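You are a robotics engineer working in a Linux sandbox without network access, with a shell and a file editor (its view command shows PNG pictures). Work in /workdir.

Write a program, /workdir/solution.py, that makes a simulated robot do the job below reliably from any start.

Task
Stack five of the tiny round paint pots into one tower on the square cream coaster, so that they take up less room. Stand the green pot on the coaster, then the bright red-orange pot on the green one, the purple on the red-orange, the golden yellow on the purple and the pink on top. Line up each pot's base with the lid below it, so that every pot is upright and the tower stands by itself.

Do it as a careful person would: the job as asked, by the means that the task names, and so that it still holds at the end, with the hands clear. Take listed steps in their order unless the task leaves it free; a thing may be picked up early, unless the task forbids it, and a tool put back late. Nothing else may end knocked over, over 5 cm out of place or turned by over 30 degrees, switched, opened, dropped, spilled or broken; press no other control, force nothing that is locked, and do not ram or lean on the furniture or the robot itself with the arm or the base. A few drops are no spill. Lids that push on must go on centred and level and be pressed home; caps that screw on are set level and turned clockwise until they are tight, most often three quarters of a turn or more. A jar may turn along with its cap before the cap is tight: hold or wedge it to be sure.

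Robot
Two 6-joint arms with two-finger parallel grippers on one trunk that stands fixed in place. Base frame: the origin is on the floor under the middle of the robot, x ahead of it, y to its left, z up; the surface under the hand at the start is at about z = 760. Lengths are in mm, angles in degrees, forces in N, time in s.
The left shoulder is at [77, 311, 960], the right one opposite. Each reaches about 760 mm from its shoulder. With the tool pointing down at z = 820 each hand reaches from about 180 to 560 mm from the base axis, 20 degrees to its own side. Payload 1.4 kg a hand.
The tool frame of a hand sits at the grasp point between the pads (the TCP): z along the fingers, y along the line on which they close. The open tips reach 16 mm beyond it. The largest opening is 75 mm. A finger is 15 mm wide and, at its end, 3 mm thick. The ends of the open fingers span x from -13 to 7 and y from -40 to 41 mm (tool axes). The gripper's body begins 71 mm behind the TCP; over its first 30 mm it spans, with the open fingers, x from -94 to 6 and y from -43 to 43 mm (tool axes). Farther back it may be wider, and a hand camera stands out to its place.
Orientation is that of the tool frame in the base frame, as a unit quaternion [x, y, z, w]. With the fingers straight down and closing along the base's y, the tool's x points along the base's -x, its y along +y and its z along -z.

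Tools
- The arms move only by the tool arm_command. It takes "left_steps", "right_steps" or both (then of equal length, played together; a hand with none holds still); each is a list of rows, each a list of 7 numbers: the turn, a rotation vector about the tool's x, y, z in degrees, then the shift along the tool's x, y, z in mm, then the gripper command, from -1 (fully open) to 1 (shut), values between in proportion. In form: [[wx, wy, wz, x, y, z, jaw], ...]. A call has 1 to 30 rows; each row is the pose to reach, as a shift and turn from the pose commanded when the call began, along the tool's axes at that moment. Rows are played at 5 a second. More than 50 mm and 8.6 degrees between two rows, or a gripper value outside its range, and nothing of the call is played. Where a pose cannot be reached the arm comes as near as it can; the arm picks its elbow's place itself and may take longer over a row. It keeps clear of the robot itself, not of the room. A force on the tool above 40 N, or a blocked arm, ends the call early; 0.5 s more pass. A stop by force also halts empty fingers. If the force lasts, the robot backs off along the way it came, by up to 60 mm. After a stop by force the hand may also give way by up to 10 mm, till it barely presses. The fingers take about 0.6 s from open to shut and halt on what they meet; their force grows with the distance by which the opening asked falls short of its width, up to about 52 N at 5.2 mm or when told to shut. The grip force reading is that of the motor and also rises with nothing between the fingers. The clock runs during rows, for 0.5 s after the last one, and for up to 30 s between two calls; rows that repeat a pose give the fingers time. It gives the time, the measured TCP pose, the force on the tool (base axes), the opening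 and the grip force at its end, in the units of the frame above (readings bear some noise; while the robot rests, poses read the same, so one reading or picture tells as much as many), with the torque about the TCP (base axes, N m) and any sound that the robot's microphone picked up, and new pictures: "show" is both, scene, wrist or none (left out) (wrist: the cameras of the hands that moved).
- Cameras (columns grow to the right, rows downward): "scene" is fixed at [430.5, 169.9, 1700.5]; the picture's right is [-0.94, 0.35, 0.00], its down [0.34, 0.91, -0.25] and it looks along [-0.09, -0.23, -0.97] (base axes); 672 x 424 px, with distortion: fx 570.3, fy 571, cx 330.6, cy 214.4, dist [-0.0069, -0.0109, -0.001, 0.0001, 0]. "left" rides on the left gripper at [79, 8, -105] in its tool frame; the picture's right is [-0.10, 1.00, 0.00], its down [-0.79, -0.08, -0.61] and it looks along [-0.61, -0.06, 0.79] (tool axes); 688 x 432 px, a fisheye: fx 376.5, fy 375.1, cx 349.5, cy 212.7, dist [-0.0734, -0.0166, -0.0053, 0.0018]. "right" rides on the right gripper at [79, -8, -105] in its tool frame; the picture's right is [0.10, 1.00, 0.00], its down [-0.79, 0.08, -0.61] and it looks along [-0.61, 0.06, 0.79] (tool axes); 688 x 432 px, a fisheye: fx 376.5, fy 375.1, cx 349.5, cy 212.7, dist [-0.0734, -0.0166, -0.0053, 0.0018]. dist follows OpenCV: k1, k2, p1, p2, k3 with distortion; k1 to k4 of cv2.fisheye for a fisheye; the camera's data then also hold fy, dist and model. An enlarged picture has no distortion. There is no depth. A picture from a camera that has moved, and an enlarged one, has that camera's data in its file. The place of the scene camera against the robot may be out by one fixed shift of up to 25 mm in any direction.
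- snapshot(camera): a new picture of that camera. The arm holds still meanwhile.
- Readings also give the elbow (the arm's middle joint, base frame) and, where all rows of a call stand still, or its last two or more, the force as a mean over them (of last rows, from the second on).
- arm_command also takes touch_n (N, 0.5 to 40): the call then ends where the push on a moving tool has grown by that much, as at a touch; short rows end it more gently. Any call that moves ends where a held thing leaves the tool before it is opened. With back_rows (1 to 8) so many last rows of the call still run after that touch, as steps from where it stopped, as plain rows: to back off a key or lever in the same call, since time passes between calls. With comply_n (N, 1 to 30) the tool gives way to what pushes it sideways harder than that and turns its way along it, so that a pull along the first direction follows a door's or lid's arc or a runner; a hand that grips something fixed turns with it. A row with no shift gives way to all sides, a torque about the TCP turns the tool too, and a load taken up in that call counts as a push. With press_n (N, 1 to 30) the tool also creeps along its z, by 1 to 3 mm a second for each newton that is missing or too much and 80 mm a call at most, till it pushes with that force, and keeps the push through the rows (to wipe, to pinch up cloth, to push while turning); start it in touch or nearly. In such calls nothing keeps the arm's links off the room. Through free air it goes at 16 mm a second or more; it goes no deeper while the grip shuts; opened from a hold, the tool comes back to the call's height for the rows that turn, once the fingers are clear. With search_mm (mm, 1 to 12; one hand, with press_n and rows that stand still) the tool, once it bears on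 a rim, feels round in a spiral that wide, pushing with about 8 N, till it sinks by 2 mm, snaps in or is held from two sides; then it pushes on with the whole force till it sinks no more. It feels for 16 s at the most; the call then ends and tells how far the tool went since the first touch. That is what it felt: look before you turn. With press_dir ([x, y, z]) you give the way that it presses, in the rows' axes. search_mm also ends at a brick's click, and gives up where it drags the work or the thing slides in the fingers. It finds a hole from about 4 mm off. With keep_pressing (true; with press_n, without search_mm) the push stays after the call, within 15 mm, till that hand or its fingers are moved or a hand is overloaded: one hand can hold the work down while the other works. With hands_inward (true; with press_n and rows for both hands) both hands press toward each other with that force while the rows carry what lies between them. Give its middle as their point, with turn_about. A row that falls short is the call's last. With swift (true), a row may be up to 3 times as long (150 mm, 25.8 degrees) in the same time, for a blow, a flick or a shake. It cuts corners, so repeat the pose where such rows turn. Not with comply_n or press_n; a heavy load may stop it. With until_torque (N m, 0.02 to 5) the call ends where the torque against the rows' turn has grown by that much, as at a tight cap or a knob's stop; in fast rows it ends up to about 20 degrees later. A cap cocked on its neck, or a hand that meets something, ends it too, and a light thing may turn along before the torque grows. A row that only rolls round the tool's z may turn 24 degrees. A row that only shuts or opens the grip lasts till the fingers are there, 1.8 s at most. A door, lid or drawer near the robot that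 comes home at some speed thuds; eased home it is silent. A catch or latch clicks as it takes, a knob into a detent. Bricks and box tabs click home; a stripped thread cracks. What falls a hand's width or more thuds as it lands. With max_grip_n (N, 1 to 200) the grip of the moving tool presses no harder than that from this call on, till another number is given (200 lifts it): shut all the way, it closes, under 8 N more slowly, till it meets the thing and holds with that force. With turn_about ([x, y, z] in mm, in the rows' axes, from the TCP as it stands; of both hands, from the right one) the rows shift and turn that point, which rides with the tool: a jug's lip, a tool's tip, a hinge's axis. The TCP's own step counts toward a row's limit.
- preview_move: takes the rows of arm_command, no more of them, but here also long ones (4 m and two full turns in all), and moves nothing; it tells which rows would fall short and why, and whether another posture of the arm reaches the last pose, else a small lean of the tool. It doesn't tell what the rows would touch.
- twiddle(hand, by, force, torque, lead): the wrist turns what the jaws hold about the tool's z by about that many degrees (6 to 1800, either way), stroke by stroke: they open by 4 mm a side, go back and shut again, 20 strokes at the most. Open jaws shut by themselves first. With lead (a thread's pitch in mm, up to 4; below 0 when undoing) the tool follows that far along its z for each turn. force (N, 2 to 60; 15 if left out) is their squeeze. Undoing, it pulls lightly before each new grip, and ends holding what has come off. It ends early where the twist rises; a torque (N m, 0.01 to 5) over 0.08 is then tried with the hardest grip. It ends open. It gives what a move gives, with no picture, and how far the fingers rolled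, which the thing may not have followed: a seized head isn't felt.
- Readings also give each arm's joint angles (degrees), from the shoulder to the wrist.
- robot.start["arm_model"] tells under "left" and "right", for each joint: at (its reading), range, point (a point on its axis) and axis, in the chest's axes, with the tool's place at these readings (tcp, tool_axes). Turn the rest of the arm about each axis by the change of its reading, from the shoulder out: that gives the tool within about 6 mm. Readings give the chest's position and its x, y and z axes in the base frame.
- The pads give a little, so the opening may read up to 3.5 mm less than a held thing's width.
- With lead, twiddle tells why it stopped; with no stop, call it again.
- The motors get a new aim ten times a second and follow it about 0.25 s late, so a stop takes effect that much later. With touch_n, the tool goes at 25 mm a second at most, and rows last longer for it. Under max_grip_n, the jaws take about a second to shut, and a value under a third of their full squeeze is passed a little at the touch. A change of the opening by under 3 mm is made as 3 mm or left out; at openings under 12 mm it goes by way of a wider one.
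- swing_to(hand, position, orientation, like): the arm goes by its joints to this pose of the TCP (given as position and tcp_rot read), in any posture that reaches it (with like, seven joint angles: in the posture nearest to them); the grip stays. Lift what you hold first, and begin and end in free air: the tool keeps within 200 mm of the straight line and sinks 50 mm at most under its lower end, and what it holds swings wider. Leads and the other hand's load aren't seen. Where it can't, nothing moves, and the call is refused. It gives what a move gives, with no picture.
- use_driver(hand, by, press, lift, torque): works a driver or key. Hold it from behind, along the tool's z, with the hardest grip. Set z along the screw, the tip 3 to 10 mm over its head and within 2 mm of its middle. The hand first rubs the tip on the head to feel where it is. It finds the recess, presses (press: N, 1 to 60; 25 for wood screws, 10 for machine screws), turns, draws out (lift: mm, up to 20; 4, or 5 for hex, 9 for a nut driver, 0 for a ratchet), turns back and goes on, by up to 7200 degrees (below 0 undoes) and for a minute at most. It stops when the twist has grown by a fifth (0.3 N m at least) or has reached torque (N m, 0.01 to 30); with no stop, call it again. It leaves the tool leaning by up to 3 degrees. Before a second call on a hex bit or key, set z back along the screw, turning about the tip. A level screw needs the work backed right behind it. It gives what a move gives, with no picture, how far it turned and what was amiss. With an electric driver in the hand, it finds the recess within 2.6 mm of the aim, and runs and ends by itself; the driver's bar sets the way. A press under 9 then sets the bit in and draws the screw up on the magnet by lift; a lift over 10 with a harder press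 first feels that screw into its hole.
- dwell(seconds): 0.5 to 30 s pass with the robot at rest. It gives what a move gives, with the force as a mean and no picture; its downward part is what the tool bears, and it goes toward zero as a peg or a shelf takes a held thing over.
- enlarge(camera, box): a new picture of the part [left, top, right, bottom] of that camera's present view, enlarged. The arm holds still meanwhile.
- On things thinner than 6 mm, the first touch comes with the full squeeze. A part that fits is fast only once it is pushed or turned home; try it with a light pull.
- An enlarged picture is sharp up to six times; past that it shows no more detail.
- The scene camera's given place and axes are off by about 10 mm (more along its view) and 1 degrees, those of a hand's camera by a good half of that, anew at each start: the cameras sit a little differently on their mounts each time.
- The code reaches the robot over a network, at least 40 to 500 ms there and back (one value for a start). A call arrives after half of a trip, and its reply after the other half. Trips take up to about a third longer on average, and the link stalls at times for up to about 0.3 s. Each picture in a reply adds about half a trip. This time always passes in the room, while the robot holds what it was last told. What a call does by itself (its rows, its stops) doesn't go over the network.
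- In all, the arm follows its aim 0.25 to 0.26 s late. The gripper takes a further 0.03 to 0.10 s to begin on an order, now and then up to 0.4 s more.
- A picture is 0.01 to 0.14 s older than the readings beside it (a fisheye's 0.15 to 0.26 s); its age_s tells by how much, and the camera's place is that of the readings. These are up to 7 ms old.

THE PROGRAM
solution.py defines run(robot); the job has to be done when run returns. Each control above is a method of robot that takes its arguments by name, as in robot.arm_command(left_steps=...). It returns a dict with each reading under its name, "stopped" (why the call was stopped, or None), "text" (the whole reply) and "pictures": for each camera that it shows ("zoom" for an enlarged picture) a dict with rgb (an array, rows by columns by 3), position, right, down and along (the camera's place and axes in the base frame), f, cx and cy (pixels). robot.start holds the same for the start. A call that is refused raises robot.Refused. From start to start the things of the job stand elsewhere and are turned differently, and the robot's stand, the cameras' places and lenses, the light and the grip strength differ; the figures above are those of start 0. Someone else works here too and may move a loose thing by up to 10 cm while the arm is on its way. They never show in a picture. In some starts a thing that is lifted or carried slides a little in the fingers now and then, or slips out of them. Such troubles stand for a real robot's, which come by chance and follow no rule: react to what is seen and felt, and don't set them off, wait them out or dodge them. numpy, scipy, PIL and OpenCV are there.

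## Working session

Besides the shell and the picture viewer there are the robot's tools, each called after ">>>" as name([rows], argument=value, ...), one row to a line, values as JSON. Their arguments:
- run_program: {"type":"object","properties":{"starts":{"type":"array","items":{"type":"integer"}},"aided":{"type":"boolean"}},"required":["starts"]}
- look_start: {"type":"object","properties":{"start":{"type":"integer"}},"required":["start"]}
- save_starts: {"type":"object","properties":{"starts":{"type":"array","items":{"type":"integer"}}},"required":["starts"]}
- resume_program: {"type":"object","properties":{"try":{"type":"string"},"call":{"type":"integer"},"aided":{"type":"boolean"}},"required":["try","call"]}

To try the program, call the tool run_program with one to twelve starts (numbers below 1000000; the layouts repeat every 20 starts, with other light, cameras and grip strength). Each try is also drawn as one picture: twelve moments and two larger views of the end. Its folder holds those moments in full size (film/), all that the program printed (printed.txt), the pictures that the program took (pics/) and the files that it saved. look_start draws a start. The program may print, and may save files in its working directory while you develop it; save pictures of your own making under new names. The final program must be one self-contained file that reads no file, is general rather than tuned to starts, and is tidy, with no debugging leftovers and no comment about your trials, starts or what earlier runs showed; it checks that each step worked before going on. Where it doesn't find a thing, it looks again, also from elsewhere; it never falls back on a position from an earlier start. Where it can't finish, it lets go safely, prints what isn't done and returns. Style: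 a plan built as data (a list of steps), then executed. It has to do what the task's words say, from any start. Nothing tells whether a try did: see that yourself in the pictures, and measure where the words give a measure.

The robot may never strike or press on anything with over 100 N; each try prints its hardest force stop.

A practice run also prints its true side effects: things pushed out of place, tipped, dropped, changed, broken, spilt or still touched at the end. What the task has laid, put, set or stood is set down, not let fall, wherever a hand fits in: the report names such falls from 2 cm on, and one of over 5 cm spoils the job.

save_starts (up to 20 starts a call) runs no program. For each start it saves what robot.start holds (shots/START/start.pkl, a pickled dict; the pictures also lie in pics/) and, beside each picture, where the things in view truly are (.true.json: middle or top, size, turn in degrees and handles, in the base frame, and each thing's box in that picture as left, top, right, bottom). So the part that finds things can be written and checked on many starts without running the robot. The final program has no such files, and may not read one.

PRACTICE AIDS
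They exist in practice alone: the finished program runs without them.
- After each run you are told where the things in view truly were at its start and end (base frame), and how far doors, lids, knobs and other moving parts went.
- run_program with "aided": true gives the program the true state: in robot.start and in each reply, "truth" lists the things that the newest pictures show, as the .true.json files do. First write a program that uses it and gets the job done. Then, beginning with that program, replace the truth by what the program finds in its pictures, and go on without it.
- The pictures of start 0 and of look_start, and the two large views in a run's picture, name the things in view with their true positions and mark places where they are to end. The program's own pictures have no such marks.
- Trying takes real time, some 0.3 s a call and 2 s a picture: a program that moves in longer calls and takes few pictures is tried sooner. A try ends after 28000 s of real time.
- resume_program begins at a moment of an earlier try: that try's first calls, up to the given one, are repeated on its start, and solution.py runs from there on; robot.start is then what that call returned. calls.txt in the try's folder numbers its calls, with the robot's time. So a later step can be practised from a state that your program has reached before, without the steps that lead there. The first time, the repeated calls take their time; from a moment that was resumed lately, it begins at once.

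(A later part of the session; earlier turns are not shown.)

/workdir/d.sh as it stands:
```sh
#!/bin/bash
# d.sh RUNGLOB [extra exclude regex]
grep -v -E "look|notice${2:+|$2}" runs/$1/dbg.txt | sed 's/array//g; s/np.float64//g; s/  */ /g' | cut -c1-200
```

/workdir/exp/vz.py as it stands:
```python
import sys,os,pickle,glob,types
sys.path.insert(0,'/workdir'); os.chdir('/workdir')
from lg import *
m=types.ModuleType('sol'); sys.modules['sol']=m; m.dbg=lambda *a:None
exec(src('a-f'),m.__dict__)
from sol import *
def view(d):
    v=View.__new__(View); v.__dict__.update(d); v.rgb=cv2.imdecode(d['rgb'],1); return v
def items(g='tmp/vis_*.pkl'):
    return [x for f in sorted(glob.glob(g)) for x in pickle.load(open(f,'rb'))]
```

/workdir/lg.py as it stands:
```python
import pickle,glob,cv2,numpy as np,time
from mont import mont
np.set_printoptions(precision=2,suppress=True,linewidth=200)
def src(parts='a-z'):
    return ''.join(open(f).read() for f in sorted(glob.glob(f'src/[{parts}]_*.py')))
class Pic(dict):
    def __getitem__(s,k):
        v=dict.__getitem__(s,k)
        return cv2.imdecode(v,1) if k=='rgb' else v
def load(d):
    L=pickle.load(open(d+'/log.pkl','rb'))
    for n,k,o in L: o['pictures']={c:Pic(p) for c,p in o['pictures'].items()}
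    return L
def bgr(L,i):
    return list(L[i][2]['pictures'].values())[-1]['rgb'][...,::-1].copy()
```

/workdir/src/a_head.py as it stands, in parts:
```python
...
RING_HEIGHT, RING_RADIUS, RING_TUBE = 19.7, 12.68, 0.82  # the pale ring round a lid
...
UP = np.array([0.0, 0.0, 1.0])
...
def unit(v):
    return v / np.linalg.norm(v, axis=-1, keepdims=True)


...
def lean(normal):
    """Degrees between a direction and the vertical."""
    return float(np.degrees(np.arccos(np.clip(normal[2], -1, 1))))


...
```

>>> run_program(starts=[3,6,7,24,22,28,29,31], aided=true)

```text
start 3: the program ran to its end; ended at 503 s after 295 calls; force stops 0; side effects: none; picture: runs/015_start3/film.png
truly, at the start (base frame, mm): green paint pot middle [431.0, 134.0, 769.0], turned 135.0 degrees; square clay coaster middle [537.0, 35.0, 764.0], turned -108.0 degrees; orange paint pot middle [622.0, -28.0, 769.0], turned 135.0 degrees; purple paint pot middle [516.0, 120.0, 769.0], turned 135.0 degrees; yellow paint pot middle [403.0, 49.0, 769.0], turned 135.0 degrees; pink paint pot middle [566.0, -85.0, 769.0], turned 135.0 degrees; green paint pot lid middle [432.0, 134.0, 779.0], turned to -0.0 degrees (shut 0.0, open 150.0); tea light carton lid middle [418.0, -293.0, 829.0], turned to -0.0 degrees (shut 0.0, open 170.0); yellow paint pot lid middle [403.0, 49.0, 779.0], turned to -0.0 degrees (shut 0.0, open 150.0); tea light carton middle [417.0, -292.0, 794.0], turned 125.0 degrees; purple paint pot lid middle [517.0, 120.0, 779.0], turned to -0.0 degrees (shut 0.0, open 150.0); lid middle [477.0, -325.0, 868.0], turned 135.0 degrees; oil bottle middle [477.0, -325.0, 816.0], turned 135.0 degrees; pink paint pot lid middle [566.0, -85.0, 779.0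], turned to -0.0 degrees (shut 0.0, open 150.0); toffee bag middle [560.0, -285.0, 785.0], turned 120.0 degrees; orange paint pot lid middle [623.0, -29.0, 779.0], turned to -0.0 degrees (shut 0.0, open 150.0)
truly, at the end (base frame, mm): green paint pot middle [539.0, 34.0, 777.0], turned 135.0 degrees; square clay coaster middle [537.0, 35.0, 764.0], turned -108.0 degrees; orange paint pot middle [540.0, 33.0, 797.0], turned 135.0 degrees; purple paint pot middle [539.0, 34.0, 817.0], turned 134.0 degrees; yellow paint pot middle [539.0, 34.0, 837.0], turned 145.0 degrees; pink paint pot middle [540.0, 33.0, 857.0], turned 135.0 degrees; damp clay cup middle [276.0, -565.0, 789.0], turned 135.0 degrees; ware board middle [262.0, -573.0, 764.0], turned 135.0 degrees; damp clay bowl middle [309.0, -639.0, 785.0], turned 135.0 degrees; wooden potter's rib middle [105.0, -572.0, 762.0], turned 155.0 degrees; wire loop tool middle [198.0, -662.0, 765.0], turned 139.0 degrees; rubber stamp middle [120.0, -679.0, 799.0], turned 149.0 degrees; dial middle [28.0, -636.0, 808.0], turned to 0.0 degrees (shut 0.0, open 355.0); kitchen timer middle [28.0, -636.0, 777.0], turned -165.0 degrees; ware card middle [194.0, -767.0, 760.0], turned 126.0 degrees; blue ink pad middle [72.0, -731.0, 767.0], turned 133.0 degrees
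truly, parts that move: green paint pot lid turns from 0 (shut) to 150 (open) degrees: -0 at the start, -0 to -0 on the way, -0 at the end; tea light carton lid turns from 0 (shut) to 170 (open) degrees: -0 at the start, -0 to -0 on the way, -0 at the end; yellow paint pot lid turns from 0 (shut) to 150 (open) degrees: -0 at the start, -0 to -0 on the way, -0 at the end; purple paint pot lid turns from 0 (shut) to 150 (open) degrees: -0 at the start, -0 to -0 on the way, -0 at the end; pink paint pot lid turns from 0 (shut) to 150 (open) degrees: -0 at the start, -0 to -0 on the way, 0 at the end; orange paint pot lid turns from 0 (shut) to 150 (open) degrees: -0 at the start, -0 to -0 on the way, -0 at the end; brown paint pot lid turns from 0 (shut) to 150 (open) degrees: -0 at the start, -0 to -0 on the way, -0 at the end; dial turns from 0 (shut) to 355 (open) degrees: 0 at the start, 0 to 0 on the way, 0 at the end
Setback at 'grip': the red-orange pot is not where it was.
Setback at 'approach': the purple pot is not where it was.
The five pots stand in one tower.

start 6: the program ran to its end; ended at 456 s after 321 calls; force stops 0; side effects: none; picture: runs/015_start6/film.png
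truly, at the start (base frame, mm): green paint pot middle [431.0, 64.0, 769.0], turned 135.0 degrees; square clay coaster middle [583.0, -24.0, 764.0], turned 21.0 degrees; orange paint pot middle [622.0, -99.0, 769.0], turned 135.0 degrees; purple paint pot middle [516.0, 49.0, 769.0], turned 135.0 degrees; yellow paint pot middle [403.0, -21.0, 769.0], turned 135.0 degrees; pink paint pot middle [566.0, -156.0, 769.0], turned 135.0 degrees; tea light carton lid middle [418.0, -364.0, 829.0], turned to -0.0 degrees (shut 0.0, open 170.0); lid middle [477.0, -395.0, 868.0], turned 135.0 degrees; tea light carton middle [417.0, -362.0, 794.0], turned 125.0 degrees; yellow paint pot lid middle [403.0, -22.0, 779.0], turned to -0.0 degrees (shut 0.0, open 150.0); oil bottle middle [477.0, -395.0, 816.0], turned 135.0 degrees; pink paint pot lid middle [566.0, -156.0, 779.0], turned to -0.0 degrees (shut 0.0, open 150.0); toffee bag middle [560.0, -355.0, 785.0], turned 120.0 degrees; green paint pot lid middle [432.0, 63.0, 779.0], turned to -0.0 degrees (shut 0.0, open 150.0); orange paint pot lid middle [623.0, -99.0, 779.0], turned to -0.0 degrees (shut 0.0, open 150.0); sticky note pad middle [643.0, -291.0, 784.0], turned 130.0 degrees
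truly, at the end (base frame, mm): green paint pot middle [586.0, -22.0, 777.0], turned -176.0 degrees; square clay coaster middle [583.0, -24.0, 764.0], turned 21.0 degrees; orange paint pot middle [588.0, -20.0, 797.0], turned 155.0 degrees; purple paint pot middle [589.0, -21.0, 817.0], turned 155.0 degrees; yellow paint pot middle [589.0, -21.0, 837.0], turned -154.0 degrees; pink paint pot middle [589.0, -21.0, 857.0], turned -135.0 degrees; damp clay cup middle [276.0, -636.0, 789.0], turned 135.0 degrees; ware board middle [262.0, -643.0, 764.0], turned 135.0 degrees; tea light carton lid middle [418.0, -364.0, 829.0], turned to -0.0 degrees (shut 0.0, open 170.0); lid middle [477.0, -395.0, 868.0], turned 135.0 degrees; damp clay bowl middle [309.0, -709.0, 785.0], turned 135.0 degrees; tea light carton middle [417.0, -362.0, 794.0], turned 125.0 degrees; wooden potter's rib middle [105.0, -643.0, 762.0], turned 155.0 degrees; oil bottle middle [477.0, -395.0, 816.0], turned 135.0 degrees; wire loop tool middle [198.0, -733.0, 765.0], turned 139.0 degrees; rubber stamp middle [120.0, -750.0, 799.0], turned 149.0 degrees
truly, parts that move: tea light carton lid turns from 0 (shut) to 170 (open) degrees: -0 at the start, -0 to -0 on the way, -0 at the end; yellow paint pot lid turns from 0 (shut) to 150 (open) degrees: -0 at the start, -0 to -0 on the way, -0 at the end; pink paint pot lid turns from 0 (shut) to 150 (open) degrees: -0 at the start, -0 to -0 on the way, -0 at the end; green paint pot lid turns from 0 (shut) to 150 (open) degrees: -0 at the start, -0 to -0 on the way, -0 at the end; orange paint pot lid turns from 0 (shut) to 150 (open) degrees: -0 at the start, -0 to -0 on the way, -0 at the end; brown paint pot lid turns from 0 (shut) to 150 (open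) degrees: -0 at the start, -0 to -0 on the way, -0 at the end; purple paint pot lid turns from 0 (shut) to 150 (open) degrees: -0 at the start, -0 to -0 on the way, -0 at the end
The five pots stand in one tower.

start 7: the program ran to its end; ended at 384 s after 300 calls; force stops 0; side effects: none; picture: runs/015_start7/film.png
truly, at the start (base frame, mm): green paint pot middle [396.0, 99.0, 769.0], turned 135.0 degrees; square clay coaster middle [491.0, -36.0, 764.0], turned 70.0 degrees; orange paint pot middle [587.0, -64.0, 769.0], turned 135.0 degrees; purple paint pot middle [481.0, 85.0, 769.0], turned 135.0 degrees; yellow paint pot middle [368.0, 14.0, 769.0], turned 135.0 degrees; pink paint pot middle [530.0, -120.0, 769.0], turned 135.0 degrees; green paint pot lid middle [396.0, 99.0, 779.0], turned to -0.0 degrees (shut 0.0, open 150.0); purple paint pot lid middle [481.0, 84.0, 779.0], turned to -0.0 degrees (shut 0.0, open 150.0); yellow paint pot lid middle [368.0, 14.0, 779.0], turned to -0.0 degrees (shut 0.0, open 150.0); tea light carton lid middle [382.0, -329.0, 829.0], turned to -0.0 degrees (shut 0.0, open 170.0); tea light carton middle [381.0, -327.0, 794.0], turned 125.0 degrees; lid middle [442.0, -360.0, 868.0], turned 135.0 degrees; pink paint pot lid middle [531.0, -121.0, 779.0], turned to -0.0 degrees (shut 0.0, open 150.0); oil bottle middle [442.0, -360.0, 816.0], turned 135.0 degrees; toffee bag middle [525.0, -320.0, 785.0], turned 120.0 degrees; orange paint pot lid middle [587.0, -64.0, 779.0], turned to -0.0 degrees (shut 0.0, open 150.0)
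truly, at the end (base frame, mm): green paint pot middle [490.0, -33.0, 777.0], turned 135.0 degrees; square clay coaster middle [492.0, -36.0, 764.0], turned 70.0 degrees; orange paint pot middle [493.0, -34.0, 797.0], turned 135.0 degrees; purple paint pot middle [492.0, -31.0, 817.0], turned 133.0 degrees; yellow paint pot middle [492.0, -32.0, 837.0], turned 165.0 degrees; pink paint pot middle [492.0, -32.0, 857.0], turned 144.0 degrees; damp clay cup middle [241.0, -600.0, 789.0], turned 135.0 degrees; ware board middle [226.0, -608.0, 764.0], turned 135.0 degrees; damp clay bowl middle [274.0, -674.0, 785.0], turned 135.0 degrees; wire loop tool middle [163.0, -697.0, 765.0], turned 139.0 degrees; wooden potter's rib middle [70.0, -608.0, 762.0], turned 155.0 degrees; rubber stamp middle [85.0, -714.0, 799.0], turned 149.0 degrees; lid middle [442.0, -360.0, 868.0], turned 135.0 degrees; brown paint pot lid middle [435.0, -647.0, 779.0], turned to -0.0 degrees (shut 0.0, open 150.0); tea light carton lid middle [382.0, -329.0, 829.0], turned to -0.0 degrees (shut 0.0, open 170.0); brown paint pot middle [435.0, -647.0, 769.0], turned 135.0 degrees
truly, parts that move: green paint pot lid turns from 0 (shut) to 150 (open) degrees: -0 at the start, -0 to -0 on the way, -0 at the end; purple paint pot lid turns from 0 (shut) to 150 (open) degrees: -0 at the start, -0 to -0 on the way, -0 at the end; yellow paint pot lid turns from 0 (shut) to 150 (open) degrees: -0 at the start, -0 to -0 on the way, -0 at the end; tea light carton lid turns from 0 (shut) to 170 (open) degrees: -0 at the start, -0 to -0 on the way, -0 at the end; pink paint pot lid turns from 0 (shut) to 150 (open) degrees: -0 at the start, -0 to -0 on the way, 0 at the end; orange paint pot lid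 turns from 0 (shut) to 150 (open) degrees: -0 at the start, -0 to -0 on the way, -0 at the end; brown paint pot lid turns from 0 (shut) to 150 (open) degrees: -0 at the start, -0 to -0 on the way, -0 at the end
Setback at 'approach': the purple pot is not where it was.
The five pots stand in one tower.

start 24: the program ran to its end; ended at 335 s after 199 calls; force stops 0; side effects: none; picture: runs/015_start24/film.png
truly, at the start (base frame, mm): green paint pot middle [431.0, 134.0, 769.0], turned 135.0 degrees; square clay coaster middle [479.0, 4.0, 764.0], turned -106.0 degrees; orange paint pot middle [622.0, -28.0, 769.0], turned 135.0 degrees; purple paint pot middle [516.0, 120.0, 769.0], turned 135.0 degrees; yellow paint pot middle [403.0, 49.0, 769.0], turned 135.0 degrees; pink paint pot middle [566.0, -85.0, 769.0], turned 135.0 degrees; green paint pot lid middle [432.0, 134.0, 779.0], turned to -0.0 degrees (shut 0.0, open 150.0); tea light carton lid middle [418.0, -293.0, 829.0], turned to -0.0 degrees (shut 0.0, open 170.0); yellow paint pot lid middle [403.0, 49.0, 779.0], turned to -0.0 degrees (shut 0.0, open 150.0); tea light carton middle [417.0, -292.0, 794.0], turned 125.0 degrees; lid middle [477.0, -325.0, 868.0], turned 135.0 degrees; purple paint pot lid middle [517.0, 120.0, 779.0], turned to -0.0 degrees (shut 0.0, open 150.0); oil bottle middle [477.0, -325.0, 816.0], turned 135.0 degrees; pink paint pot lid middle [566.0, -85.0, 779.0], turned to -0.0 degrees (shut 0.0, open 150.0); toffee bag middle [560.0, -285.0, 785.0], turned 120.0 degrees; sticky note pad middle [643.0, -220.0, 784.0], turned 130.0 degrees
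truly, at the end (base frame, mm): green paint pot middle [479.0, -4.0, 777.0], turned -125.0 degrees; square clay coaster middle [479.0, 4.0, 764.0], turned -106.0 degrees; orange paint pot middle [709.0, 0.0, 769.0], turned 134.0 degrees; purple paint pot middle [516.0, 120.0, 769.0], turned 135.0 degrees; yellow paint pot middle [403.0, 49.0, 769.0], turned 135.0 degrees; pink paint pot middle [566.0, -85.0, 769.0], turned 135.0 degrees; damp clay cup middle [276.0, -565.0, 789.0], turned 135.0 degrees; ware board middle [262.0, -573.0, 764.0], turned 135.0 degrees; damp clay bowl middle [309.0, -639.0, 785.0], turned 135.0 degrees; wooden potter's rib middle [105.0, -572.0, 762.0], turned 155.0 degrees; wire loop tool middle [198.0, -662.0, 765.0], turned 139.0 degrees; rubber stamp middle [120.0, -679.0, 799.0], turned 149.0 degrees; dial middle [28.0, -636.0, 808.0], turned to 0.0 degrees (shut 0.0, open 355.0); kitchen timer middle [28.0, -636.0, 777.0], turned -165.0 degrees; ware card middle [194.0, -767.0, 760.0], turned 126.0 degrees; brown paint pot lid middle [471.0, -612.0, 779.0], turned to -0.0 degrees (shut 0.0, open 150.0)
truly, parts that move: green paint pot lid turns from 0 (shut) to 150 (open) degrees: -0 at the start, -0 to -0 on the way, -0 at the end; tea light carton lid turns from 0 (shut) to 170 (open) degrees: -0 at the start, -0 to -0 on the way, -0 at the end; yellow paint pot lid turns from 0 (shut) to 150 (open) degrees: -0 at the start, -0 to -0 on the way, -0 at the end; purple paint pot lid turns from 0 (shut) to 150 (open) degrees: -0 at the start, -0 to -0 on the way, -0 at the end; pink paint pot lid turns from 0 (shut) to 150 (open) degrees: -0 at the start, -0 to -0 on the way, -0 at the end; orange paint pot lid turns from 0 (shut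) to 150 (open) degrees: -0 at the start, -0 to -0 on the way, -0 at the end; brown paint pot lid turns from 0 (shut) to 150 (open) degrees: -0 at the start, -0 to -0 on the way, -0 at the end; dial turns from 0 (shut) to 355 (open) degrees: 0 at the start, 0 to 0 on the way, 0 at the end
Setback at 'check': the green pot is not seen to stand true.
Setback at 'approach': the green pot is not where it was.
Setback at 'approach': the red-orange pot is not where it was.
Setback at 'approach': no hand can take the red-orange pot.
Setback at 'approach': no hand can take the red-orange pot.
Setback at 'approach': no hand can take the red-orange pot.
Setback at 'approach': no hand can take the red-orange pot.
Setback at 'approach': no hand can take the red-orange pot.
Setback at 'approach': no hand can take the red-orange pot.
Setback at 'approach': no hand can take the red-orange pot.
Setback at 'approach': no hand can take the red-orange pot.
Setback at 'approach': no hand can take the red-orange pot.
Setback at 'approach': no hand can take the red-orange pot.
Setback at 'approach': no hand can take the red-orange pot.
Setback at 'approach': no hand can take the red-orange pot.
Setback at 'approach': no hand can take the red-orange pot.
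Setback at 'approach': no hand can take the red-orange pot.
Setback at 'approach': no hand can take the red-orange pot.
Setback at 'approach': no hand can take the red-orange pot.
Setback at 'approach': no hand can take the red-orange pot.
Not done: still to be stacked: red-orange, purple, yellow, pink.

start 22: the program ran to its end; ended at 406 s after 280 calls; force stops 0; side effects: none; picture: runs/015_start22/film.png
truly, at the start (base frame, mm): green paint pot middle [396.0, 99.0, 769.0], turned 135.0 degrees; square clay coaster middle [543.0, -4.0, 764.0], turned 50.0 degrees; orange paint pot middle [587.0, -64.0, 769.0], turned 135.0 degrees; purple paint pot middle [481.0, 85.0, 769.0], turned 135.0 degrees; yellow paint pot middle [368.0, 14.0, 769.0], turned 135.0 degrees; pink paint pot middle [530.0, -120.0, 769.0], turned 135.0 degrees; green paint pot lid middle [396.0, 99.0, 779.0], turned to -0.0 degrees (shut 0.0, open 150.0); purple paint pot lid middle [481.0, 84.0, 779.0], turned to -0.0 degrees (shut 0.0, open 150.0); yellow paint pot lid middle [368.0, 14.0, 779.0], turned to -0.0 degrees (shut 0.0, open 150.0); tea light carton lid middle [382.0, -329.0, 829.0], turned to -0.0 degrees (shut 0.0, open 170.0); pink paint pot lid middle [531.0, -121.0, 779.0], turned to -0.0 degrees (shut 0.0, open 150.0); tea light carton middle [381.0, -327.0, 794.0], turned 125.0 degrees; lid middle [442.0, -360.0, 868.0], turned 135.0 degrees; oil bottle middle [442.0, -360.0, 816.0], turned 135.0 degrees; orange paint pot lid middle [587.0, -64.0, 779.0], turned to -0.0 degrees (shut 0.0, open 150.0); toffee bag middle [525.0, -320.0, 785.0], turned 120.0 degrees
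truly, at the end (base frame, mm): green paint pot middle [543.0, -6.0, 777.0], turned 48.0 degrees; square clay coaster middle [543.0, -4.0, 764.0], turned 50.0 degrees; orange paint pot middle [547.0, -8.0, 797.0], turned 145.0 degrees; purple paint pot middle [544.0, -6.0, 817.0], turned 135.0 degrees; yellow paint pot middle [543.0, -7.0, 837.0], turned 165.0 degrees; pink paint pot middle [543.0, -7.0, 857.0], turned -145.0 degrees; damp clay cup middle [241.0, -600.0, 789.0], turned 135.0 degrees; ware board middle [226.0, -608.0, 764.0], turned 135.0 degrees; damp clay bowl middle [274.0, -674.0, 785.0], turned 135.0 degrees; lid middle [442.0, -360.0, 868.0], turned 135.0 degrees; tea light carton lid middle [382.0, -329.0, 829.0], turned to -0.0 degrees (shut 0.0, open 170.0); wooden potter's rib middle [70.0, -608.0, 762.0], turned 155.0 degrees; wire loop tool middle [163.0, -697.0, 765.0], turned 139.0 degrees; rubber stamp middle [85.0, -714.0, 799.0], turned 149.0 degrees; tea light carton middle [381.0, -327.0, 794.0], turned 125.0 degrees; oil bottle middle [442.0, -360.0, 816.0], turned 135.0 degrees
truly, parts that move: green paint pot lid turns from 0 (shut) to 150 (open) degrees: -0 at the start, -0 to -0 on the way, -0 at the end; purple paint pot lid turns from 0 (shut) to 150 (open) degrees: -0 at the start, -0 to -0 on the way, -0 at the end; yellow paint pot lid turns from 0 (shut) to 150 (open) degrees: -0 at the start, -0 to -0 on the way, -0 at the end; tea light carton lid turns from 0 (shut) to 170 (open) degrees: -0 at the start, -0 to -0 on the way, -0 at the end; pink paint pot lid turns from 0 (shut) to 150 (open) degrees: -0 at the start, -0 to -0 on the way, -0 at the end; orange paint pot lid turns from 0 (shut) to 150 (open) degrees: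 -0 at the start, -0 to -0 on the way, -0 at the end; brown paint pot lid turns from 0 (shut) to 150 (open) degrees: -0 at the start, -0 to -0 on the way, -0 at the end
Setback at 'approach': the green pot is not where it was.
The five pots stand in one tower.

start 28: the program ran to its end; ended at 407 s after 239 calls; force stops 0; side effects: none; picture: runs/015_start28/film.png
truly, at the start (base frame, mm): green paint pot middle [431.0, 134.0, 769.0], turned 135.0 degrees; square clay coaster middle [430.0, -42.0, 764.0], turned 15.0 degrees; orange paint pot middle [622.0, -28.0, 769.0], turned 135.0 degrees; purple paint pot middle [516.0, 120.0, 769.0], turned 135.0 degrees; yellow paint pot middle [403.0, 49.0, 769.0], turned 135.0 degrees; pink paint pot middle [566.0, -85.0, 769.0], turned 135.0 degrees; green paint pot lid middle [432.0, 134.0, 779.0], turned to -0.0 degrees (shut 0.0, open 150.0); tea light carton lid middle [418.0, -293.0, 829.0], turned to -0.0 degrees (shut 0.0, open 170.0); tea light carton middle [417.0, -292.0, 794.0], turned 125.0 degrees; yellow paint pot lid middle [403.0, 49.0, 779.0], turned to -0.0 degrees (shut 0.0, open 150.0); lid middle [477.0, -325.0, 868.0], turned 135.0 degrees; purple paint pot lid middle [517.0, 120.0, 779.0], turned to -0.0 degrees (shut 0.0, open 150.0); oil bottle middle [477.0, -325.0, 816.0], turned 135.0 degrees; pink paint pot lid middle [566.0, -85.0, 779.0], turned to -0.0 degrees (shut 0.0, open 150.0); toffee bag middle [560.0, -285.0, 785.0], turned 120.0 degrees; orange paint pot lid middle [623.0, -29.0, 779.0], turned to -0.0 degrees (shut 0.0, open 150.0)
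truly, at the end (base frame, mm): green paint pot middle [429.0, -44.0, 777.0], turned -145.0 degrees; square clay coaster middle [430.0, -42.0, 764.0], turned 15.0 degrees; orange paint pot middle [430.0, -43.0, 797.0], turned 139.0 degrees; purple paint pot middle [431.0, -42.0, 817.0], turned 135.0 degrees; yellow paint pot middle [432.0, -42.0, 837.0], turned 134.0 degrees; pink paint pot middle [431.0, -42.0, 857.0], turned 146.0 degrees; damp clay cup middle [276.0, -565.0, 789.0], turned 135.0 degrees; ware board middle [262.0, -573.0, 764.0], turned 135.0 degrees; damp clay bowl middle [309.0, -639.0, 785.0], turned 135.0 degrees; wooden potter's rib middle [105.0, -572.0, 762.0], turned 155.0 degrees; wire loop tool middle [198.0, -662.0, 765.0], turned 139.0 degrees; rubber stamp middle [120.0, -679.0, 799.0], turned 149.0 degrees; dial middle [28.0, -636.0, 808.0], turned to 0.0 degrees (shut 0.0, open 355.0); kitchen timer middle [28.0, -636.0, 777.0], turned -165.0 degrees; brown paint pot lid middle [471.0, -612.0, 779.0], turned to -0.0 degrees (shut 0.0, open 150.0); ware card middle [194.0, -767.0, 760.0], turned 126.0 degrees
truly, parts that move: green paint pot lid turns from 0 (shut) to 150 (open) degrees: -0 at the start, -0 to -0 on the way, -0 at the end; tea light carton lid turns from 0 (shut) to 170 (open) degrees: -0 at the start, -0 to -0 on the way, -0 at the end; yellow paint pot lid turns from 0 (shut) to 150 (open) degrees: -0 at the start, -0 to -0 on the way, -0 at the end; purple paint pot lid turns from 0 (shut) to 150 (open) degrees: -0 at the start, -0 to -0 on the way, -0 at the end; pink paint pot lid turns from 0 (shut) to 150 (open) degrees: -0 at the start, -0 to -0 on the way, 0 at the end; orange paint pot lid turns from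 0 (shut) to 150 (open) degrees: -0 at the start, -0 to -0 on the way, -0 at the end; brown paint pot lid turns from 0 (shut) to 150 (open) degrees: -0 at the start, -0 to -0 on the way, -0 at the end; dial turns from 0 (shut) to 355 (open) degrees: 0 at the start, 0 to 0 on the way, 0 at the end
Setback at 'approach': the purple pot is not where it was.
The five pots stand in one tower.

start 29: the program ran to its end; ended at 419 s after 311 calls; force stops 0; side effects: none; picture: runs/015_start29/film.png
truly, at the start (base frame, mm): green paint pot middle [361.0, 64.0, 769.0], turned 135.0 degrees; square clay coaster middle [371.0, -185.0, 764.0], turned 67.0 degrees; orange paint pot middle [552.0, -99.0, 769.0], turned 135.0 degrees; purple paint pot middle [445.0, 49.0, 769.0], turned 135.0 degrees; yellow paint pot middle [332.0, -21.0, 769.0], turned 135.0 degrees; pink paint pot middle [495.0, -156.0, 769.0], turned 135.0 degrees; green paint pot lid middle [361.0, 63.0, 779.0], turned to -0.0 degrees (shut 0.0, open 150.0); tea light carton lid middle [347.0, -364.0, 829.0], turned to -0.0 degrees (shut 0.0, open 170.0); lid middle [406.0, -395.0, 868.0], turned 135.0 degrees; tea light carton middle [346.0, -362.0, 794.0], turned 125.0 degrees; yellow paint pot lid middle [333.0, -22.0, 779.0], turned to -0.0 degrees (shut 0.0, open 150.0); purple paint pot lid middle [446.0, 49.0, 779.0], turned to -0.0 degrees (shut 0.0, open 150.0); oil bottle middle [406.0, -395.0, 816.0], turned 135.0 degrees; pink paint pot lid middle [495.0, -156.0, 779.0], turned to -0.0 degrees (shut 0.0, open 150.0); toffee bag middle [489.0, -355.0, 785.0], turned 120.0 degrees; sticky note pad middle [572.0, -291.0, 784.0], turned 130.0 degrees
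truly, at the end (base frame, mm): green paint pot middle [372.0, -185.0, 777.0], turned -164.0 degrees; square clay coaster middle [371.0, -185.0, 764.0], turned 68.0 degrees; orange paint pot middle [372.0, -188.0, 797.0], turned 138.0 degrees; purple paint pot middle [372.0, -187.0, 817.0], turned -154.0 degrees; yellow paint pot middle [374.0, -187.0, 837.0], turned 144.0 degrees; pink paint pot middle [374.0, -188.0, 857.0], turned 135.0 degrees; damp clay cup middle [206.0, -636.0, 789.0], turned 135.0 degrees; lid middle [406.0, -395.0, 868.0], turned 135.0 degrees; tea light carton lid middle [347.0, -364.0, 829.0], turned to -0.0 degrees (shut 0.0, open 170.0); ware board middle [191.0, -643.0, 764.0], turned 135.0 degrees; damp clay bowl middle [238.0, -709.0, 785.0], turned 135.0 degrees; tea light carton middle [346.0, -362.0, 794.0], turned 125.0 degrees; oil bottle middle [406.0, -395.0, 816.0], turned 135.0 degrees; brown paint pot lid middle [400.0, -683.0, 779.0], turned to -0.0 degrees (shut 0.0, open 150.0); wooden potter's rib middle [34.0, -643.0, 762.0], turned 155.0 degrees; brown paint pot middle [400.0, -682.0, 769.0], turned 135.0 degrees
truly, parts that move: green paint pot lid turns from 0 (shut) to 150 (open) degrees: -0 at the start, -0 to -0 on the way, -0 at the end; tea light carton lid turns from 0 (shut) to 170 (open) degrees: -0 at the start, -0 to -0 on the way, -0 at the end; yellow paint pot lid turns from 0 (shut) to 150 (open) degrees: -0 at the start, -0 to -0 on the way, -0 at the end; purple paint pot lid turns from 0 (shut) to 150 (open) degrees: -0 at the start, -0 to 0.1 on the way, -0 at the end; pink paint pot lid turns from 0 (shut) to 150 (open) degrees: -0 at the start, -0 to -0 on the way, -0 at the end; orange paint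 pot lid turns from 0 (shut) to 150 (open) degrees: -0 at the start, -0 to -0 on the way, -0 at the end; brown paint pot lid turns from 0 (shut) to 150 (open) degrees: -0 at the start, -0 to -0 on the way, -0 at the end
Setback at 'check': the purple pot is not seen to stand true.
The five pots stand in one tower.

start 31: the program ran to its end; ended at 365 s after 229 calls; force stops 0; side effects: none; picture: runs/015_start31/film.png
truly, at the start (base frame, mm): green paint pot middle [431.0, 134.0, 769.0], turned 135.0 degrees; square clay coaster middle [467.0, -40.0, 764.0], turned 93.0 degrees; orange paint pot middle [622.0, -28.0, 769.0], turned 135.0 degrees; purple paint pot middle [516.0, 120.0, 769.0], turned 135.0 degrees; yellow paint pot middle [403.0, 49.0, 769.0], turned 135.0 degrees; pink paint pot middle [566.0, -85.0, 769.0], turned 135.0 degrees; green paint pot lid middle [432.0, 134.0, 779.0], turned to -0.0 degrees (shut 0.0, open 150.0); yellow paint pot lid middle [403.0, 49.0, 779.0], turned to -0.0 degrees (shut 0.0, open 150.0); tea light carton lid middle [418.0, -293.0, 829.0], turned to -0.0 degrees (shut 0.0, open 170.0); purple paint pot lid middle [517.0, 120.0, 779.0], turned to -0.0 degrees (shut 0.0, open 150.0); tea light carton middle [417.0, -292.0, 794.0], turned 125.0 degrees; lid middle [477.0, -325.0, 868.0], turned 135.0 degrees; pink paint pot lid middle [566.0, -85.0, 779.0], turned to -0.0 degrees (shut 0.0, open 150.0); oil bottle middle [477.0, -325.0, 816.0], turned 135.0 degrees; toffee bag middle [560.0, -285.0, 785.0], turned 120.0 degrees; orange paint pot lid middle [623.0, -29.0, 779.0], turned to -0.0 degrees (shut 0.0, open 150.0)
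truly, at the end (base frame, mm): green paint pot middle [466.0, -40.0, 777.0], turned 135.0 degrees; square clay coaster middle [467.0, -40.0, 764.0], turned 93.0 degrees; orange paint pot middle [466.0, -40.0, 797.0], turned 136.0 degrees; purple paint pot middle [467.0, -41.0, 817.0], turned 125.0 degrees; yellow paint pot middle [467.0, -42.0, 837.0], turned 85.0 degrees; pink paint pot middle [466.0, -39.0, 857.0], turned 135.0 degrees; damp clay cup middle [276.0, -565.0, 789.0], turned 135.0 degrees; ware board middle [262.0, -573.0, 764.0], turned 135.0 degrees; damp clay bowl middle [309.0, -639.0, 785.0], turned 135.0 degrees; wooden potter's rib middle [105.0, -572.0, 762.0], turned 155.0 degrees; wire loop tool middle [198.0, -662.0, 765.0], turned 139.0 degrees; rubber stamp middle [120.0, -679.0, 799.0], turned 149.0 degrees; dial middle [28.0, -636.0, 808.0], turned to 0.0 degrees (shut 0.0, open 355.0); kitchen timer middle [28.0, -636.0, 777.0], turned -165.0 degrees; ware card middle [194.0, -767.0, 760.0], turned 126.0 degrees; brown paint pot lid middle [471.0, -612.0, 779.0], turned to -0.0 degrees (shut 0.0, open 150.0)
truly, parts that move: green paint pot lid turns from 0 (shut) to 150 (open) degrees: -0 at the start, -0 to -0 on the way, -0 at the end; yellow paint pot lid turns from 0 (shut) to 150 (open) degrees: -0 at the start, -0 to -0 on the way, -0 at the end; tea light carton lid turns from 0 (shut) to 170 (open) degrees: -0 at the start, -0 to -0 on the way, -0 at the end; purple paint pot lid turns from 0 (shut) to 150 (open) degrees: -0 at the start, -0 to -0 on the way, -0 at the end; pink paint pot lid turns from 0 (shut) to 150 (open) degrees: -0 at the start, -0 to -0 on the way, -0 at the end; orange paint pot lid turns from 0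 (shut) to 150 (open) degrees: -0 at the start, -0 to -0 on the way, -0 at the end; brown paint pot lid turns from 0 (shut) to 150 (open) degrees: -0 at the start, -0 to -0 on the way, -0 at the end; dial turns from 0 (shut) to 355 (open) degrees: 0 at the start, 0 to 0 on the way, 0 at the end
The five pots stand in one tower.
```

```bash
cd /workdir; ./d.sh 015_start24 "setting|STEP" | head -90 | cut -c1-170
```

```text
[21] mount left [ 76.44 7.83 -87.57] 3
[34] mount right [ 78.23 -7.86 -97.49] 7
[34] coasters [(0.43, ([483., 10., 768.])), (0.5, ([482., 10., 768.])), (0.41, ([483., 10., 768.])), (0.47, ([483., 10., 768.])), (0.46, ([483., 10., 768.])), (0.46, ([48
[34] pots {'yellow': (([408.73, 52.87]), 0.71), 'red-orange': (([619.33, -20.02]), 0.65), 'pink': (([566.23, -74.78]), 0.64)} [482. 10. 768.]
[37] measure green (([437.54, 143.31, 770.89]), ([ 3.43, 10.33, -8.81]), 0.62, 'green')
[37] grip green [((1.7), 'left', (0.0), (-50.0), 79), ((8.0), 'right', (32.0), (110.0), 59)]
[42] measure green (([436.85, 131.74, 774.02]), ([ -0.7 , -11.57, 3.13]), 0.9, 'green')
[42] grip green [((0.6), 'left', (0.0), (-30.0), 75), ((6.9), 'right', (32.0), (110.0), 65)]
[46] measure green (([437.43, 132.81, 774.09]), ([0.58, 1.07, 0.07]), 0.9, 'green')
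[50] measure None (([436.17, 133.36, 774.98]), ([-1.25, 0.55, 0.9 ]), 0.92, 'green')
[53] measure None (([437.48, 132.78, 775.59]), ([ 1.31, -0.58, 0.61]), 0.92, 'green')
[53] descend [0.39 0.49 2.13]
[56] measure None (([437.37, 132.82, 775.41]), ([-0.11, 0.04, -0.19]), 0.9, 'green')
[56] descend [-0.15 0.59 -0.3 ]
[59] held (([-1.85, -0.36, 6.61]), ([ 0.01, -0. , -1. ]), 0.7, 0.86) 24.4
[63] held (([-1.85, -0.37, 6.63]), ([ 0.01, -0. , -1. ]), 1.1, 0.78) 24.4
[63] coaster (0.2847785408435146, ([484., 10., 768.])) [482. 10. 768.]
[66] held (([-1.85, -0.35, 6.63]), ([ 0.01, -0. , -1. ]), 0.4, 0.79) 24.4
[66] lower 14.0 [ 2.07 -0.2 15.33] [-5.4, 3.1, -0.7]
[69] held (([-1.85, -0.34, 6.67]), ([ 0.01, -0. , -1. ]), 0.3, 0.8) 24.4
[69] lower 5.0 [-0.17 0.69 3.27] [4.7, -3.3, -0.2]
[69] below None
[72] held (([-1.85, -0.36, 6.64]), ([ 0.01, -0. , -1. ]), 0.7, 0.81) 24.4
[72] coaster (0.28542799281950376, ([482., 11., 768.])) [484. 10. 768.]
[75] held (([-1.85, -0.35, 6.63]), ([ 0.01, -0. , -1. ]), 0.4, 0.85) 24.4
[75] lower 14.0 [ 1.97 1.73 15.66] [-8.2, 5.6, 0.2]
[78] held (([-1.85, -0.34, 6.63]), ([ 0.01, -0. , -1. ]), 0.3, 0.81) 24.4
[78] lower 14.0 [ 1.59 -0.01 15.45] [5.2, -2.4, 0.1]
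[81] held (([-1.85, -0.33, 6.66]), ([ 0.01, -0. , -1. ]), 0.0, 0.79) 24.4
[81] lower 5.0 [0.97 0.1 5.15] [5.5, -2.8, 0.6]
[84] held (([-1.85, -0.33, 6.66]), ([ 0.01, -0. , -1. ]), 0.3, 0.8) 24.4
[84] lower -1.0 [-1.88 0.92 -3.18] [-2.2, 0.6, -1.0]
[87] held (([-1.85, -0.33, 6.66]), ([ 0.01, -0. , -1. ]), 0.1, 0.81) 24.4
[87] lower 5.0 [-0.85 -0.61 4.93] [1.0, -0.5, -0.2]
[90] held (([-1.85, -0.33, 6.67]), ([ 0.01, -0. , -1. ]), 0.3, 0.8) 24.4
[90] lower -1.0 [-1.38 -0.35 -3.03] [-3.5, 2.0, 0.5]
[93] held (([-1.85, -0.33, 6.66]), ([ 0.01, -0. , -1. ]), 0.2, 0.81) 24.4
[93] lower 5.0 [-0.91 -0.03 5.23] [-1.1, 0.8, -1.0]
[96] held (([-1.85, -0.33, 6.67]), ([ 0.01, -0. , -1. ]), 0.3, 0.8) 24.4
[96] lower -1.0 [-1.22 0.06 -2.18] [-2.2, 1.3, 0.1]
[100] measure None (([481.15, 9.71, 781.79]), ([-0.85, -1.29, -5.91]), 0.89, 'green')
[100] CHECK green [-0.85 -1.29 -5.91]
[100] TROUBLE the green pot is not seen to stand true
[104] coaster (0.281006017436416, ([483., 10., 768.])) [482. 11. 768.]
[105] measure pink None
[106] measure yellow None
[107] measure purple None
[108] measure red-orange None
[109] measure green (([485.77, 3.65, 779.89]), ([ 2.77, -6.35, -7.81]), 0.47, 'green')
[111] coaster (0.2578355986376764, ([483., 10., 768.])) [483. 10. 768.]
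[112] measure pink None
[113] measure yellow None
[114] measure purple None
[115] measure red-orange None
[116] measure green (([491.12, 6.88, 774.34]), ([ 8.12, -3.12, -13.36]), 0.45, 'green')
[118] coaster (0.2998297069325934, ([483., 10., 768.])) [483. 10. 768.]
[119] measure pink None
[120] measure yellow None
[121] measure purple None
[122] measure red-orange None
[123] measure green (([482.99, 0.53, 779.22]), ([-0.01, -9.47, -8.48]), 0.74, 'green')
[123] tower []
[126] measure green (([484.96, 3.54, 778.88]), ([ 1.28, -0.72, -0.82]), 0.69, 'green')
[126] grip green [((3.4), 'left', (12.0), (30.0), 72), ((4.3), 'right', (12.0), (40.0), 82)]
[130] measure green None
[130] TROUBLE the green pot is not where it was
[133] measure green (([484.39, 4.46, 779.98]), ([ 0.56, -0.02, 0.28]), 0.5, 'green')
[133] grip green [((4.2), 'left', (16.0), (-110.0), 68), ((6.1), 'right', (24.0), (60.0), 78)]
[137] measure green (([478.94, 3.27, 781.99]), ([-5.44, -1.19, 2.01]), 0.72, 'green')
[137] scale 0.9834736460914874
[139] measure None (([478.99, 3.3 , 779.79]), ([0.05, 0.04, 0.09]), 0.74, 'green')
[139] grip green [((3.2), 'left', (12.0), (-50.0), 82), ((3.2), 'right', (0.0), (-50.0), 82)]
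[146] measure green (([484.61, 6.04, 778.67]), ([ 5.61, 2.73, -1.12]), 0.68, 'green')
[146] grip green [((5.5), 'left', (20.0), (-110.0), 71), ((5.1), 'right', (24.0), (60.0), 81)]
[151] measure green (([484.12, 16.27, 777.65]), ([-0.49, 10.23, -1.02]), 0.47, 'green')
[155] measure None (([483.32, 13.98, 781.77]), ([-0.8 , -2.29, 4.12]), 0.57, 'green')
[158] measure None (([483.31, 13.78, 782.86]), ([-0.01, -0.19, 1.09]), 0.72, 'green')
[158] descend [0.19 1.45 2.09]
[161] measure None (([483.39, 13.88, 782.95]), ([0.09, 0.1 , 0.09]), 0.71, 'green')
[161] descend [3.79 1.85 3.01]
[164] measure None (([483.53, 14.05, 783.15]), ([0.14, 0.17, 0.21]), 0.71, 'green')
[164] descend [-2.57 -0.97 -0.62]
[167] measure None (([483.33, 13.88, 782.9 ]), ([-0.2 , -0.17, -0.25]), 0.75, 'green')
[167] descend [3.22 0.88 2.41]
[170] measure None (([483.34, 14.03, 782.65]), ([ 0.01, 0.15, -0.25]), 0.69, 'green')
[170] descend [ 0.72 -0.07 -0.03]
[173] held (([-2.72, 0.4 , 6.02]), ([-0.4 , -0. , -0.92]), 0.2, 0.69) 24.4
[176] held (([-2.72, 0.35, 6.03]), ([-0.4 , -0. , -0.92]), 0.3, 0.82) 24.4
[176] coaster (0.19711097854393902, ([485., 9., 768.])) [483. 10. 768.]
[179] held (([-2.72, 0.4 , 6.02]), ([-0.4 , -0. , -0.92]), 0.3, 0.75) 24.4
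```

```bash
cd /workdir && cat > exp/a1.py <<'E'
from vz import *
N={'green':'green','orange':'red-orange','purple':'purple','yellow':'yellow','pink':'pink'}
def truth(L,i):
    return {N[t['name'].split()[0]]:np.array(t['centre']) for t in L[i][2].get('truth',[]) if t['name'].endswith('paint pot') and t['name'].split()[0] in N}
for d in sorted(glob.glob('runs/'+sys.argv[1])):
    L=load(d); V=pickle.load(open(d+'/vis.pkl','rb')); print(d)
    for k,x in enumerate(V):
        if x['kind']=='held' and k+1<len(V) and V[k+1]['kind']=='measure' and V[k+1]['span']==14 and V[k+1]['i']-x['i']>2 and V[k+1]['result']:
            p,A=x['pose']; y=V[k+1]
            j=k
            while not(V[j]['kind']=='measure' and V[j]['span']==8): j-=1
            g=V[j]; pre=(g['result']['centre']-g['pose'][0])@g['pose'][1]
            first=V[j+1]['result']; first=first and (first['centre']-V[j+1]['pose'][0])@V[j+1]['pose'][1]
            last=(x['result']['centre']-p)@A
            f=unit(-A[:,0]*[1,1,0]); B=np.array([f,np.cross(UP,f),UP])
            T=truth(L,y['i']); tr=T[x['name']]-T[x['tower'][-1]] if x['tower'] and x['tower'][-1] in T else np.full(3,np.nan)
            base=x['result']['centre']-RING_HEIGHT*x['result']['normal']
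            print(f"{x['i']:3} {x['name'][:6]:6} {x['side'][0]} tilt {lean(-A[:,2]):2.0f} pre",pre.round(1),'last',last.round(1),f"q {x['result']['quality']:.2f} lean {lean(x['result']['normal']):.1f} miss",(B@(base-x['top'])).round(1),'chk',(B@(y['result']['centre']-x['top']-19.7*UP)).round(1),'true',(B@tr)[:2].round(1))
E
cd exp; python3 a1.py '015*' | sed 's/  */ /g'
```

```text
runs/015_start22
 69 green r tilt 32 pre [-3.8 -0.7 6.6] last [-2.7 1.5 8.4] q 0.68 lean 0.2 miss [ 1.3 -1.3 -0.1] chk [ 0.5 -1.3 -0.5] true [nan nan]
115 red-or r tilt 35 pre [-3.3 1.1 4.9] last [-1.8 0.2 7. ] q 0.65 lean 0.5 miss [ 0.8 0. -0.2] chk [ 0.4 0.4 -0.1] true [0. 0.]
178 purple l tilt 28 pre [-2.2 -0.1 6.7] last [-2.3 -0.1 6.6] q 0.82 lean 0.4 miss [ 0.8 -0.3 -0.4] chk [ 0.5 -0.2 -0.1] true [-2.7 -1.7]
209 yellow l tilt 28 pre [-1.2 0.7 6.8] last [-1.2 -0. 6.8] q 0.75 lean 0.3 miss [ 0.4 -0.9 -0.5] chk [-0.3 -0.9 -0.4] true [0. 0.]
274 pink r tilt 28 pre [-1.4 1.5 5.8] last [-1.3 0.1 5.9] q 0.69 lean 0.2 miss [ 0.5 -0.4 0.3] chk [ 0.1 -0.2 -0.2] true [0. 0.]
runs/015_start24
 96 green l tilt 1 pre [-1.8 -0.6 6.3] last [-1.8 -0.3 6.7] q 0.80 lean 0.3 miss [-0.4 1.2 -2.2] chk [-1.5 0.4 -5.9] true [nan nan]
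185 green r tilt 24 pre [-2.7 0.1 6. ] last [-2.7 0.4 6. ] q 0.71 lean 0.1 miss [-0.2 -0.3 -1.4] chk [-9.5 -1.2 1.9] true [nan nan]
runs/015_start28
 62 green l tilt 1 pre [-2.6 0. 6.9] last [-1.7 -0.1 5.3] q 0.84 lean 0.8 miss [-1.4 1.4 0.3] chk [-1.7 0.2 -0.1] true [nan nan]
102 red-or r tilt 37 pre [-0.1 -1.4 7.4] last [1.3 1.1 9. ] q 0.58 lean 0.0 miss [0.1 0.2 0.8] chk [-0.3 1.5 0.4] true [-0. 1.]
153 purple l tilt 13 pre [-2.6 0.2 4.6] last [-1. -0.1 5.6] q 0.74 lean 0.3 miss [-0.1 1.2 -0.3] chk [ 0. 1.3 -0.1] true [-0.9 0.5]
190 yellow r tilt 0 pre [-2.7 1.3 6.7] last [-2.7 0.3 7.5] q 0.77 lean 0.2 miss [-0.3 -0.7 0.5] chk [-0.5 -0.7 0.2] true [0. 0.]
234 pink r tilt 35 pre [-3.6 0.5 4.7] last [-4.1 0.3 4.1] q 0.60 lean 0.0 miss [0.2 0. 0.7] chk [-0.4 0.1 -0. ] true [-0.8 -0.6]
runs/015_start29
 74 green r tilt 0 pre [-2.3 -0.5 7.6] last [-2.3 0.2 9.4] q 0.82 lean 0.1 miss [-0.8 -0.1 0.5] chk [-0.1 -0.1 -0.2] true [nan nan]
120 red-or r tilt 20 pre [-1.9 0.5 5.9] last [-1.6 0.2 6.7] q 0.71 lean 0.5 miss [-1. -0.7 -0.5] chk [-1.6 -0.5 0.3] true [-0.8 -0.6]
188 purple r tilt 3 pre [-2.6 0.1 4.3] last [-3.7 0.1 -0.3] q 0.82 lean 0.1 miss [1.1 0.4 1.6] chk [ 0.1 -6.6 2.2] true [ 1.6 -2.3]
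236 purple r tilt 1 pre [-1.2 0.6 6.8] last [-1.2 0.1 6.7] q 0.78 lean 0.1 miss [-0.5 0.5 -0.5] chk [ 0. 0.6 -0.7] true [0. 0.]
267 yellow r tilt 1 pre [-1.8 0.7 5.3] last [-1.8 0.1 5.3] q 0.85 lean 0.2 miss [0.5 0.8 0.3] chk [0.7 1. 0.5] true [1.4 0.1]
305 pink r tilt 2 pre [-1.7 0.8 6.9] last [-1.9 0.2 6.2] q 0.75 lean 0.6 miss [-0.5 -1. 0.4] chk [-1.1 -1.7 1. ] true [-0.9 0.5]
runs/015_start3
 65 green l tilt 16 pre [-3.4 0.5 4.5] last [-3.6 -0.6 3.8] q 0.66 lean 0.3 miss [ 1.1 -0.1 0.5] chk [ 2. -0.1 -0.3] true [nan nan]
122 red-or l tilt 38 pre [-2.6 -1.2 7.4] last [-1.3 -0.4 9. ] q 0.60 lean 0.5 miss [0.7 0.1 0.2] chk [-1.6 -0.2 0.1] true [-1.9 -0.7]
200 purple l tilt 20 pre [-0.8 -0. 6.7] last [-0.8 -0.5 6.7] q 0.68 lean 0.1 miss [-0.7 -0.4 0.6] chk [-0.4 -0.4 -0.1] true [0. 0.]
247 yellow l tilt 20 pre [-0.1 0.2 6.7] last [-0.1 -0.6 6.6] q 0.68 lean 0.2 miss [ 0.1 0.2 -0.3] chk [0.3 0.3 0.1] true [0. 0.]
290 pink l tilt 35 pre [-0.3 0.9 7. ] last [-0.9 -0.5 6.2] q 0.60 lean 0.4 miss [1.2 0.2 0.7] chk [1.1 0.3 0.2] true [ 1.4 -0.1]
runs/015_start31
 62 green l tilt 16 pre [-1. -0.4 6.9] last [-1. 0. 6.9] q 0.57 lean 0.1 miss [-0.8 -0.4 -0.1] chk [-0.7 -0.4 -0.4] true [nan nan]
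 93 red-or l tilt 38 pre [-3.5 -1. 5.8] last [-5.4 -0. 3.4] q 0.62 lean 0.1 miss [ 0.2 -0.7 0.6] chk [-0.4 -0.8 -0.1] true [-0.4 -1.4]
131 purple l tilt 17 pre [ 0. -0.8 5.7] last [0. 0.1 5.8] q 0.72 lean 0.2 miss [ 0.5 -0.7 -0.4] chk [ 0.8 -0.8 -0.1] true [ 0.6 -0.8]
165 yellow r tilt 12 pre [-3.4 -0.9 5. ] last [-3.4 0.3 5. ] q 0.76 lean 0.1 miss [-0.2 -0.6 0.1] chk [-0.1 -0.4 -0.1] true [0. 0.]
223 pink l tilt 39 pre [-2.2 0.5 7.4] last [-2.1 -0.2 7.5] q 0.67 lean 0.2 miss [ 1.1 0.6 -0.2] chk [-1.7 1. -0.2] true [-3.1 0.6]
runs/015_start6
 81 green r tilt 28 pre [-1.7 -0.3 6.9] last [-1.2 0.3 7.8] q 0.72 lean 0.6 miss [ 2.2 1.1 -0.1] chk [ 2.1 1.1 -0.3] true [nan nan]
152 red-or r tilt 31 pre [-1.2 0.1 5.5] last [0.7 0.3 8.5] q 0.62 lean 0.2 miss [ 0.9 0.5 -0.2] chk [-0.3 0.4 -0. ] true [-1. -0.]
210 purple r tilt 35 pre [-1.5 -1. 6.9] last [-3.9 0.3 3.6] q 0.64 lean 0.3 miss [ 1. -0.3 0.7] chk [ 1.1 -0.4 0. ] true [-1. -1.]
247 yellow r tilt 31 pre [-2.2 0.8 6.3] last [-2.3 0.2 6.2] q 0.70 lean 0.1 miss [ 0.7 -0.4 -0.5] chk [-0.3 -0.4 -0.2] true [-0.9 0.3]
315 pink r tilt 31 pre [-1.7 -0.2 5.2] last [-2.2 0.3 4.4] q 0.64 lean 0.3 miss [1.1 0.1 0.1] chk [ 0.4 0.1 -0.2] true [0. 0.]
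runs/015_start7
 65 green r tilt 20 pre [-2.5 1.1 5.1] last [-3.2 0.3 3. ] q 0.78 lean 0.3 miss [-1. 1.8 0.2] chk [-2.4 1.8 -0.5] true [nan nan]
117 red-or r tilt 32 pre [-2.7 0.2 5.1] last [-2.5 0.3 5.4] q 0.70 lean 1.3 miss [0.9 1.1 0.2] chk [ 0.8 1. -0. ] true [1.5 1.6]
166 purple l tilt 20 pre [-1.8 0.2 5.6] last [-3.1 -0. 4.9] q 0.78 lean 0.2 miss [-0.3 0.6 0.4] chk [-0.1 0.6 -0.1] true [-2.8 0.2]
252 yellow r tilt 17 pre [-0.4 0.7 7.5] last [-0.4 0.2 7.6] q 0.73 lean 0.4 miss [ 0.6 -0.2 -0.1] chk [ 0.4 -0.3 0.1] true [ 1. -1.]
295 pink r tilt 31 pre [-1.6 -0.6 7.1] last [-1.6 0.3 7.2] q 0.69 lean 0.3 miss [ 0.7 -0.8 -0.1] chk [-0.4 -0.7 -0. ] true [0. 0.]
```

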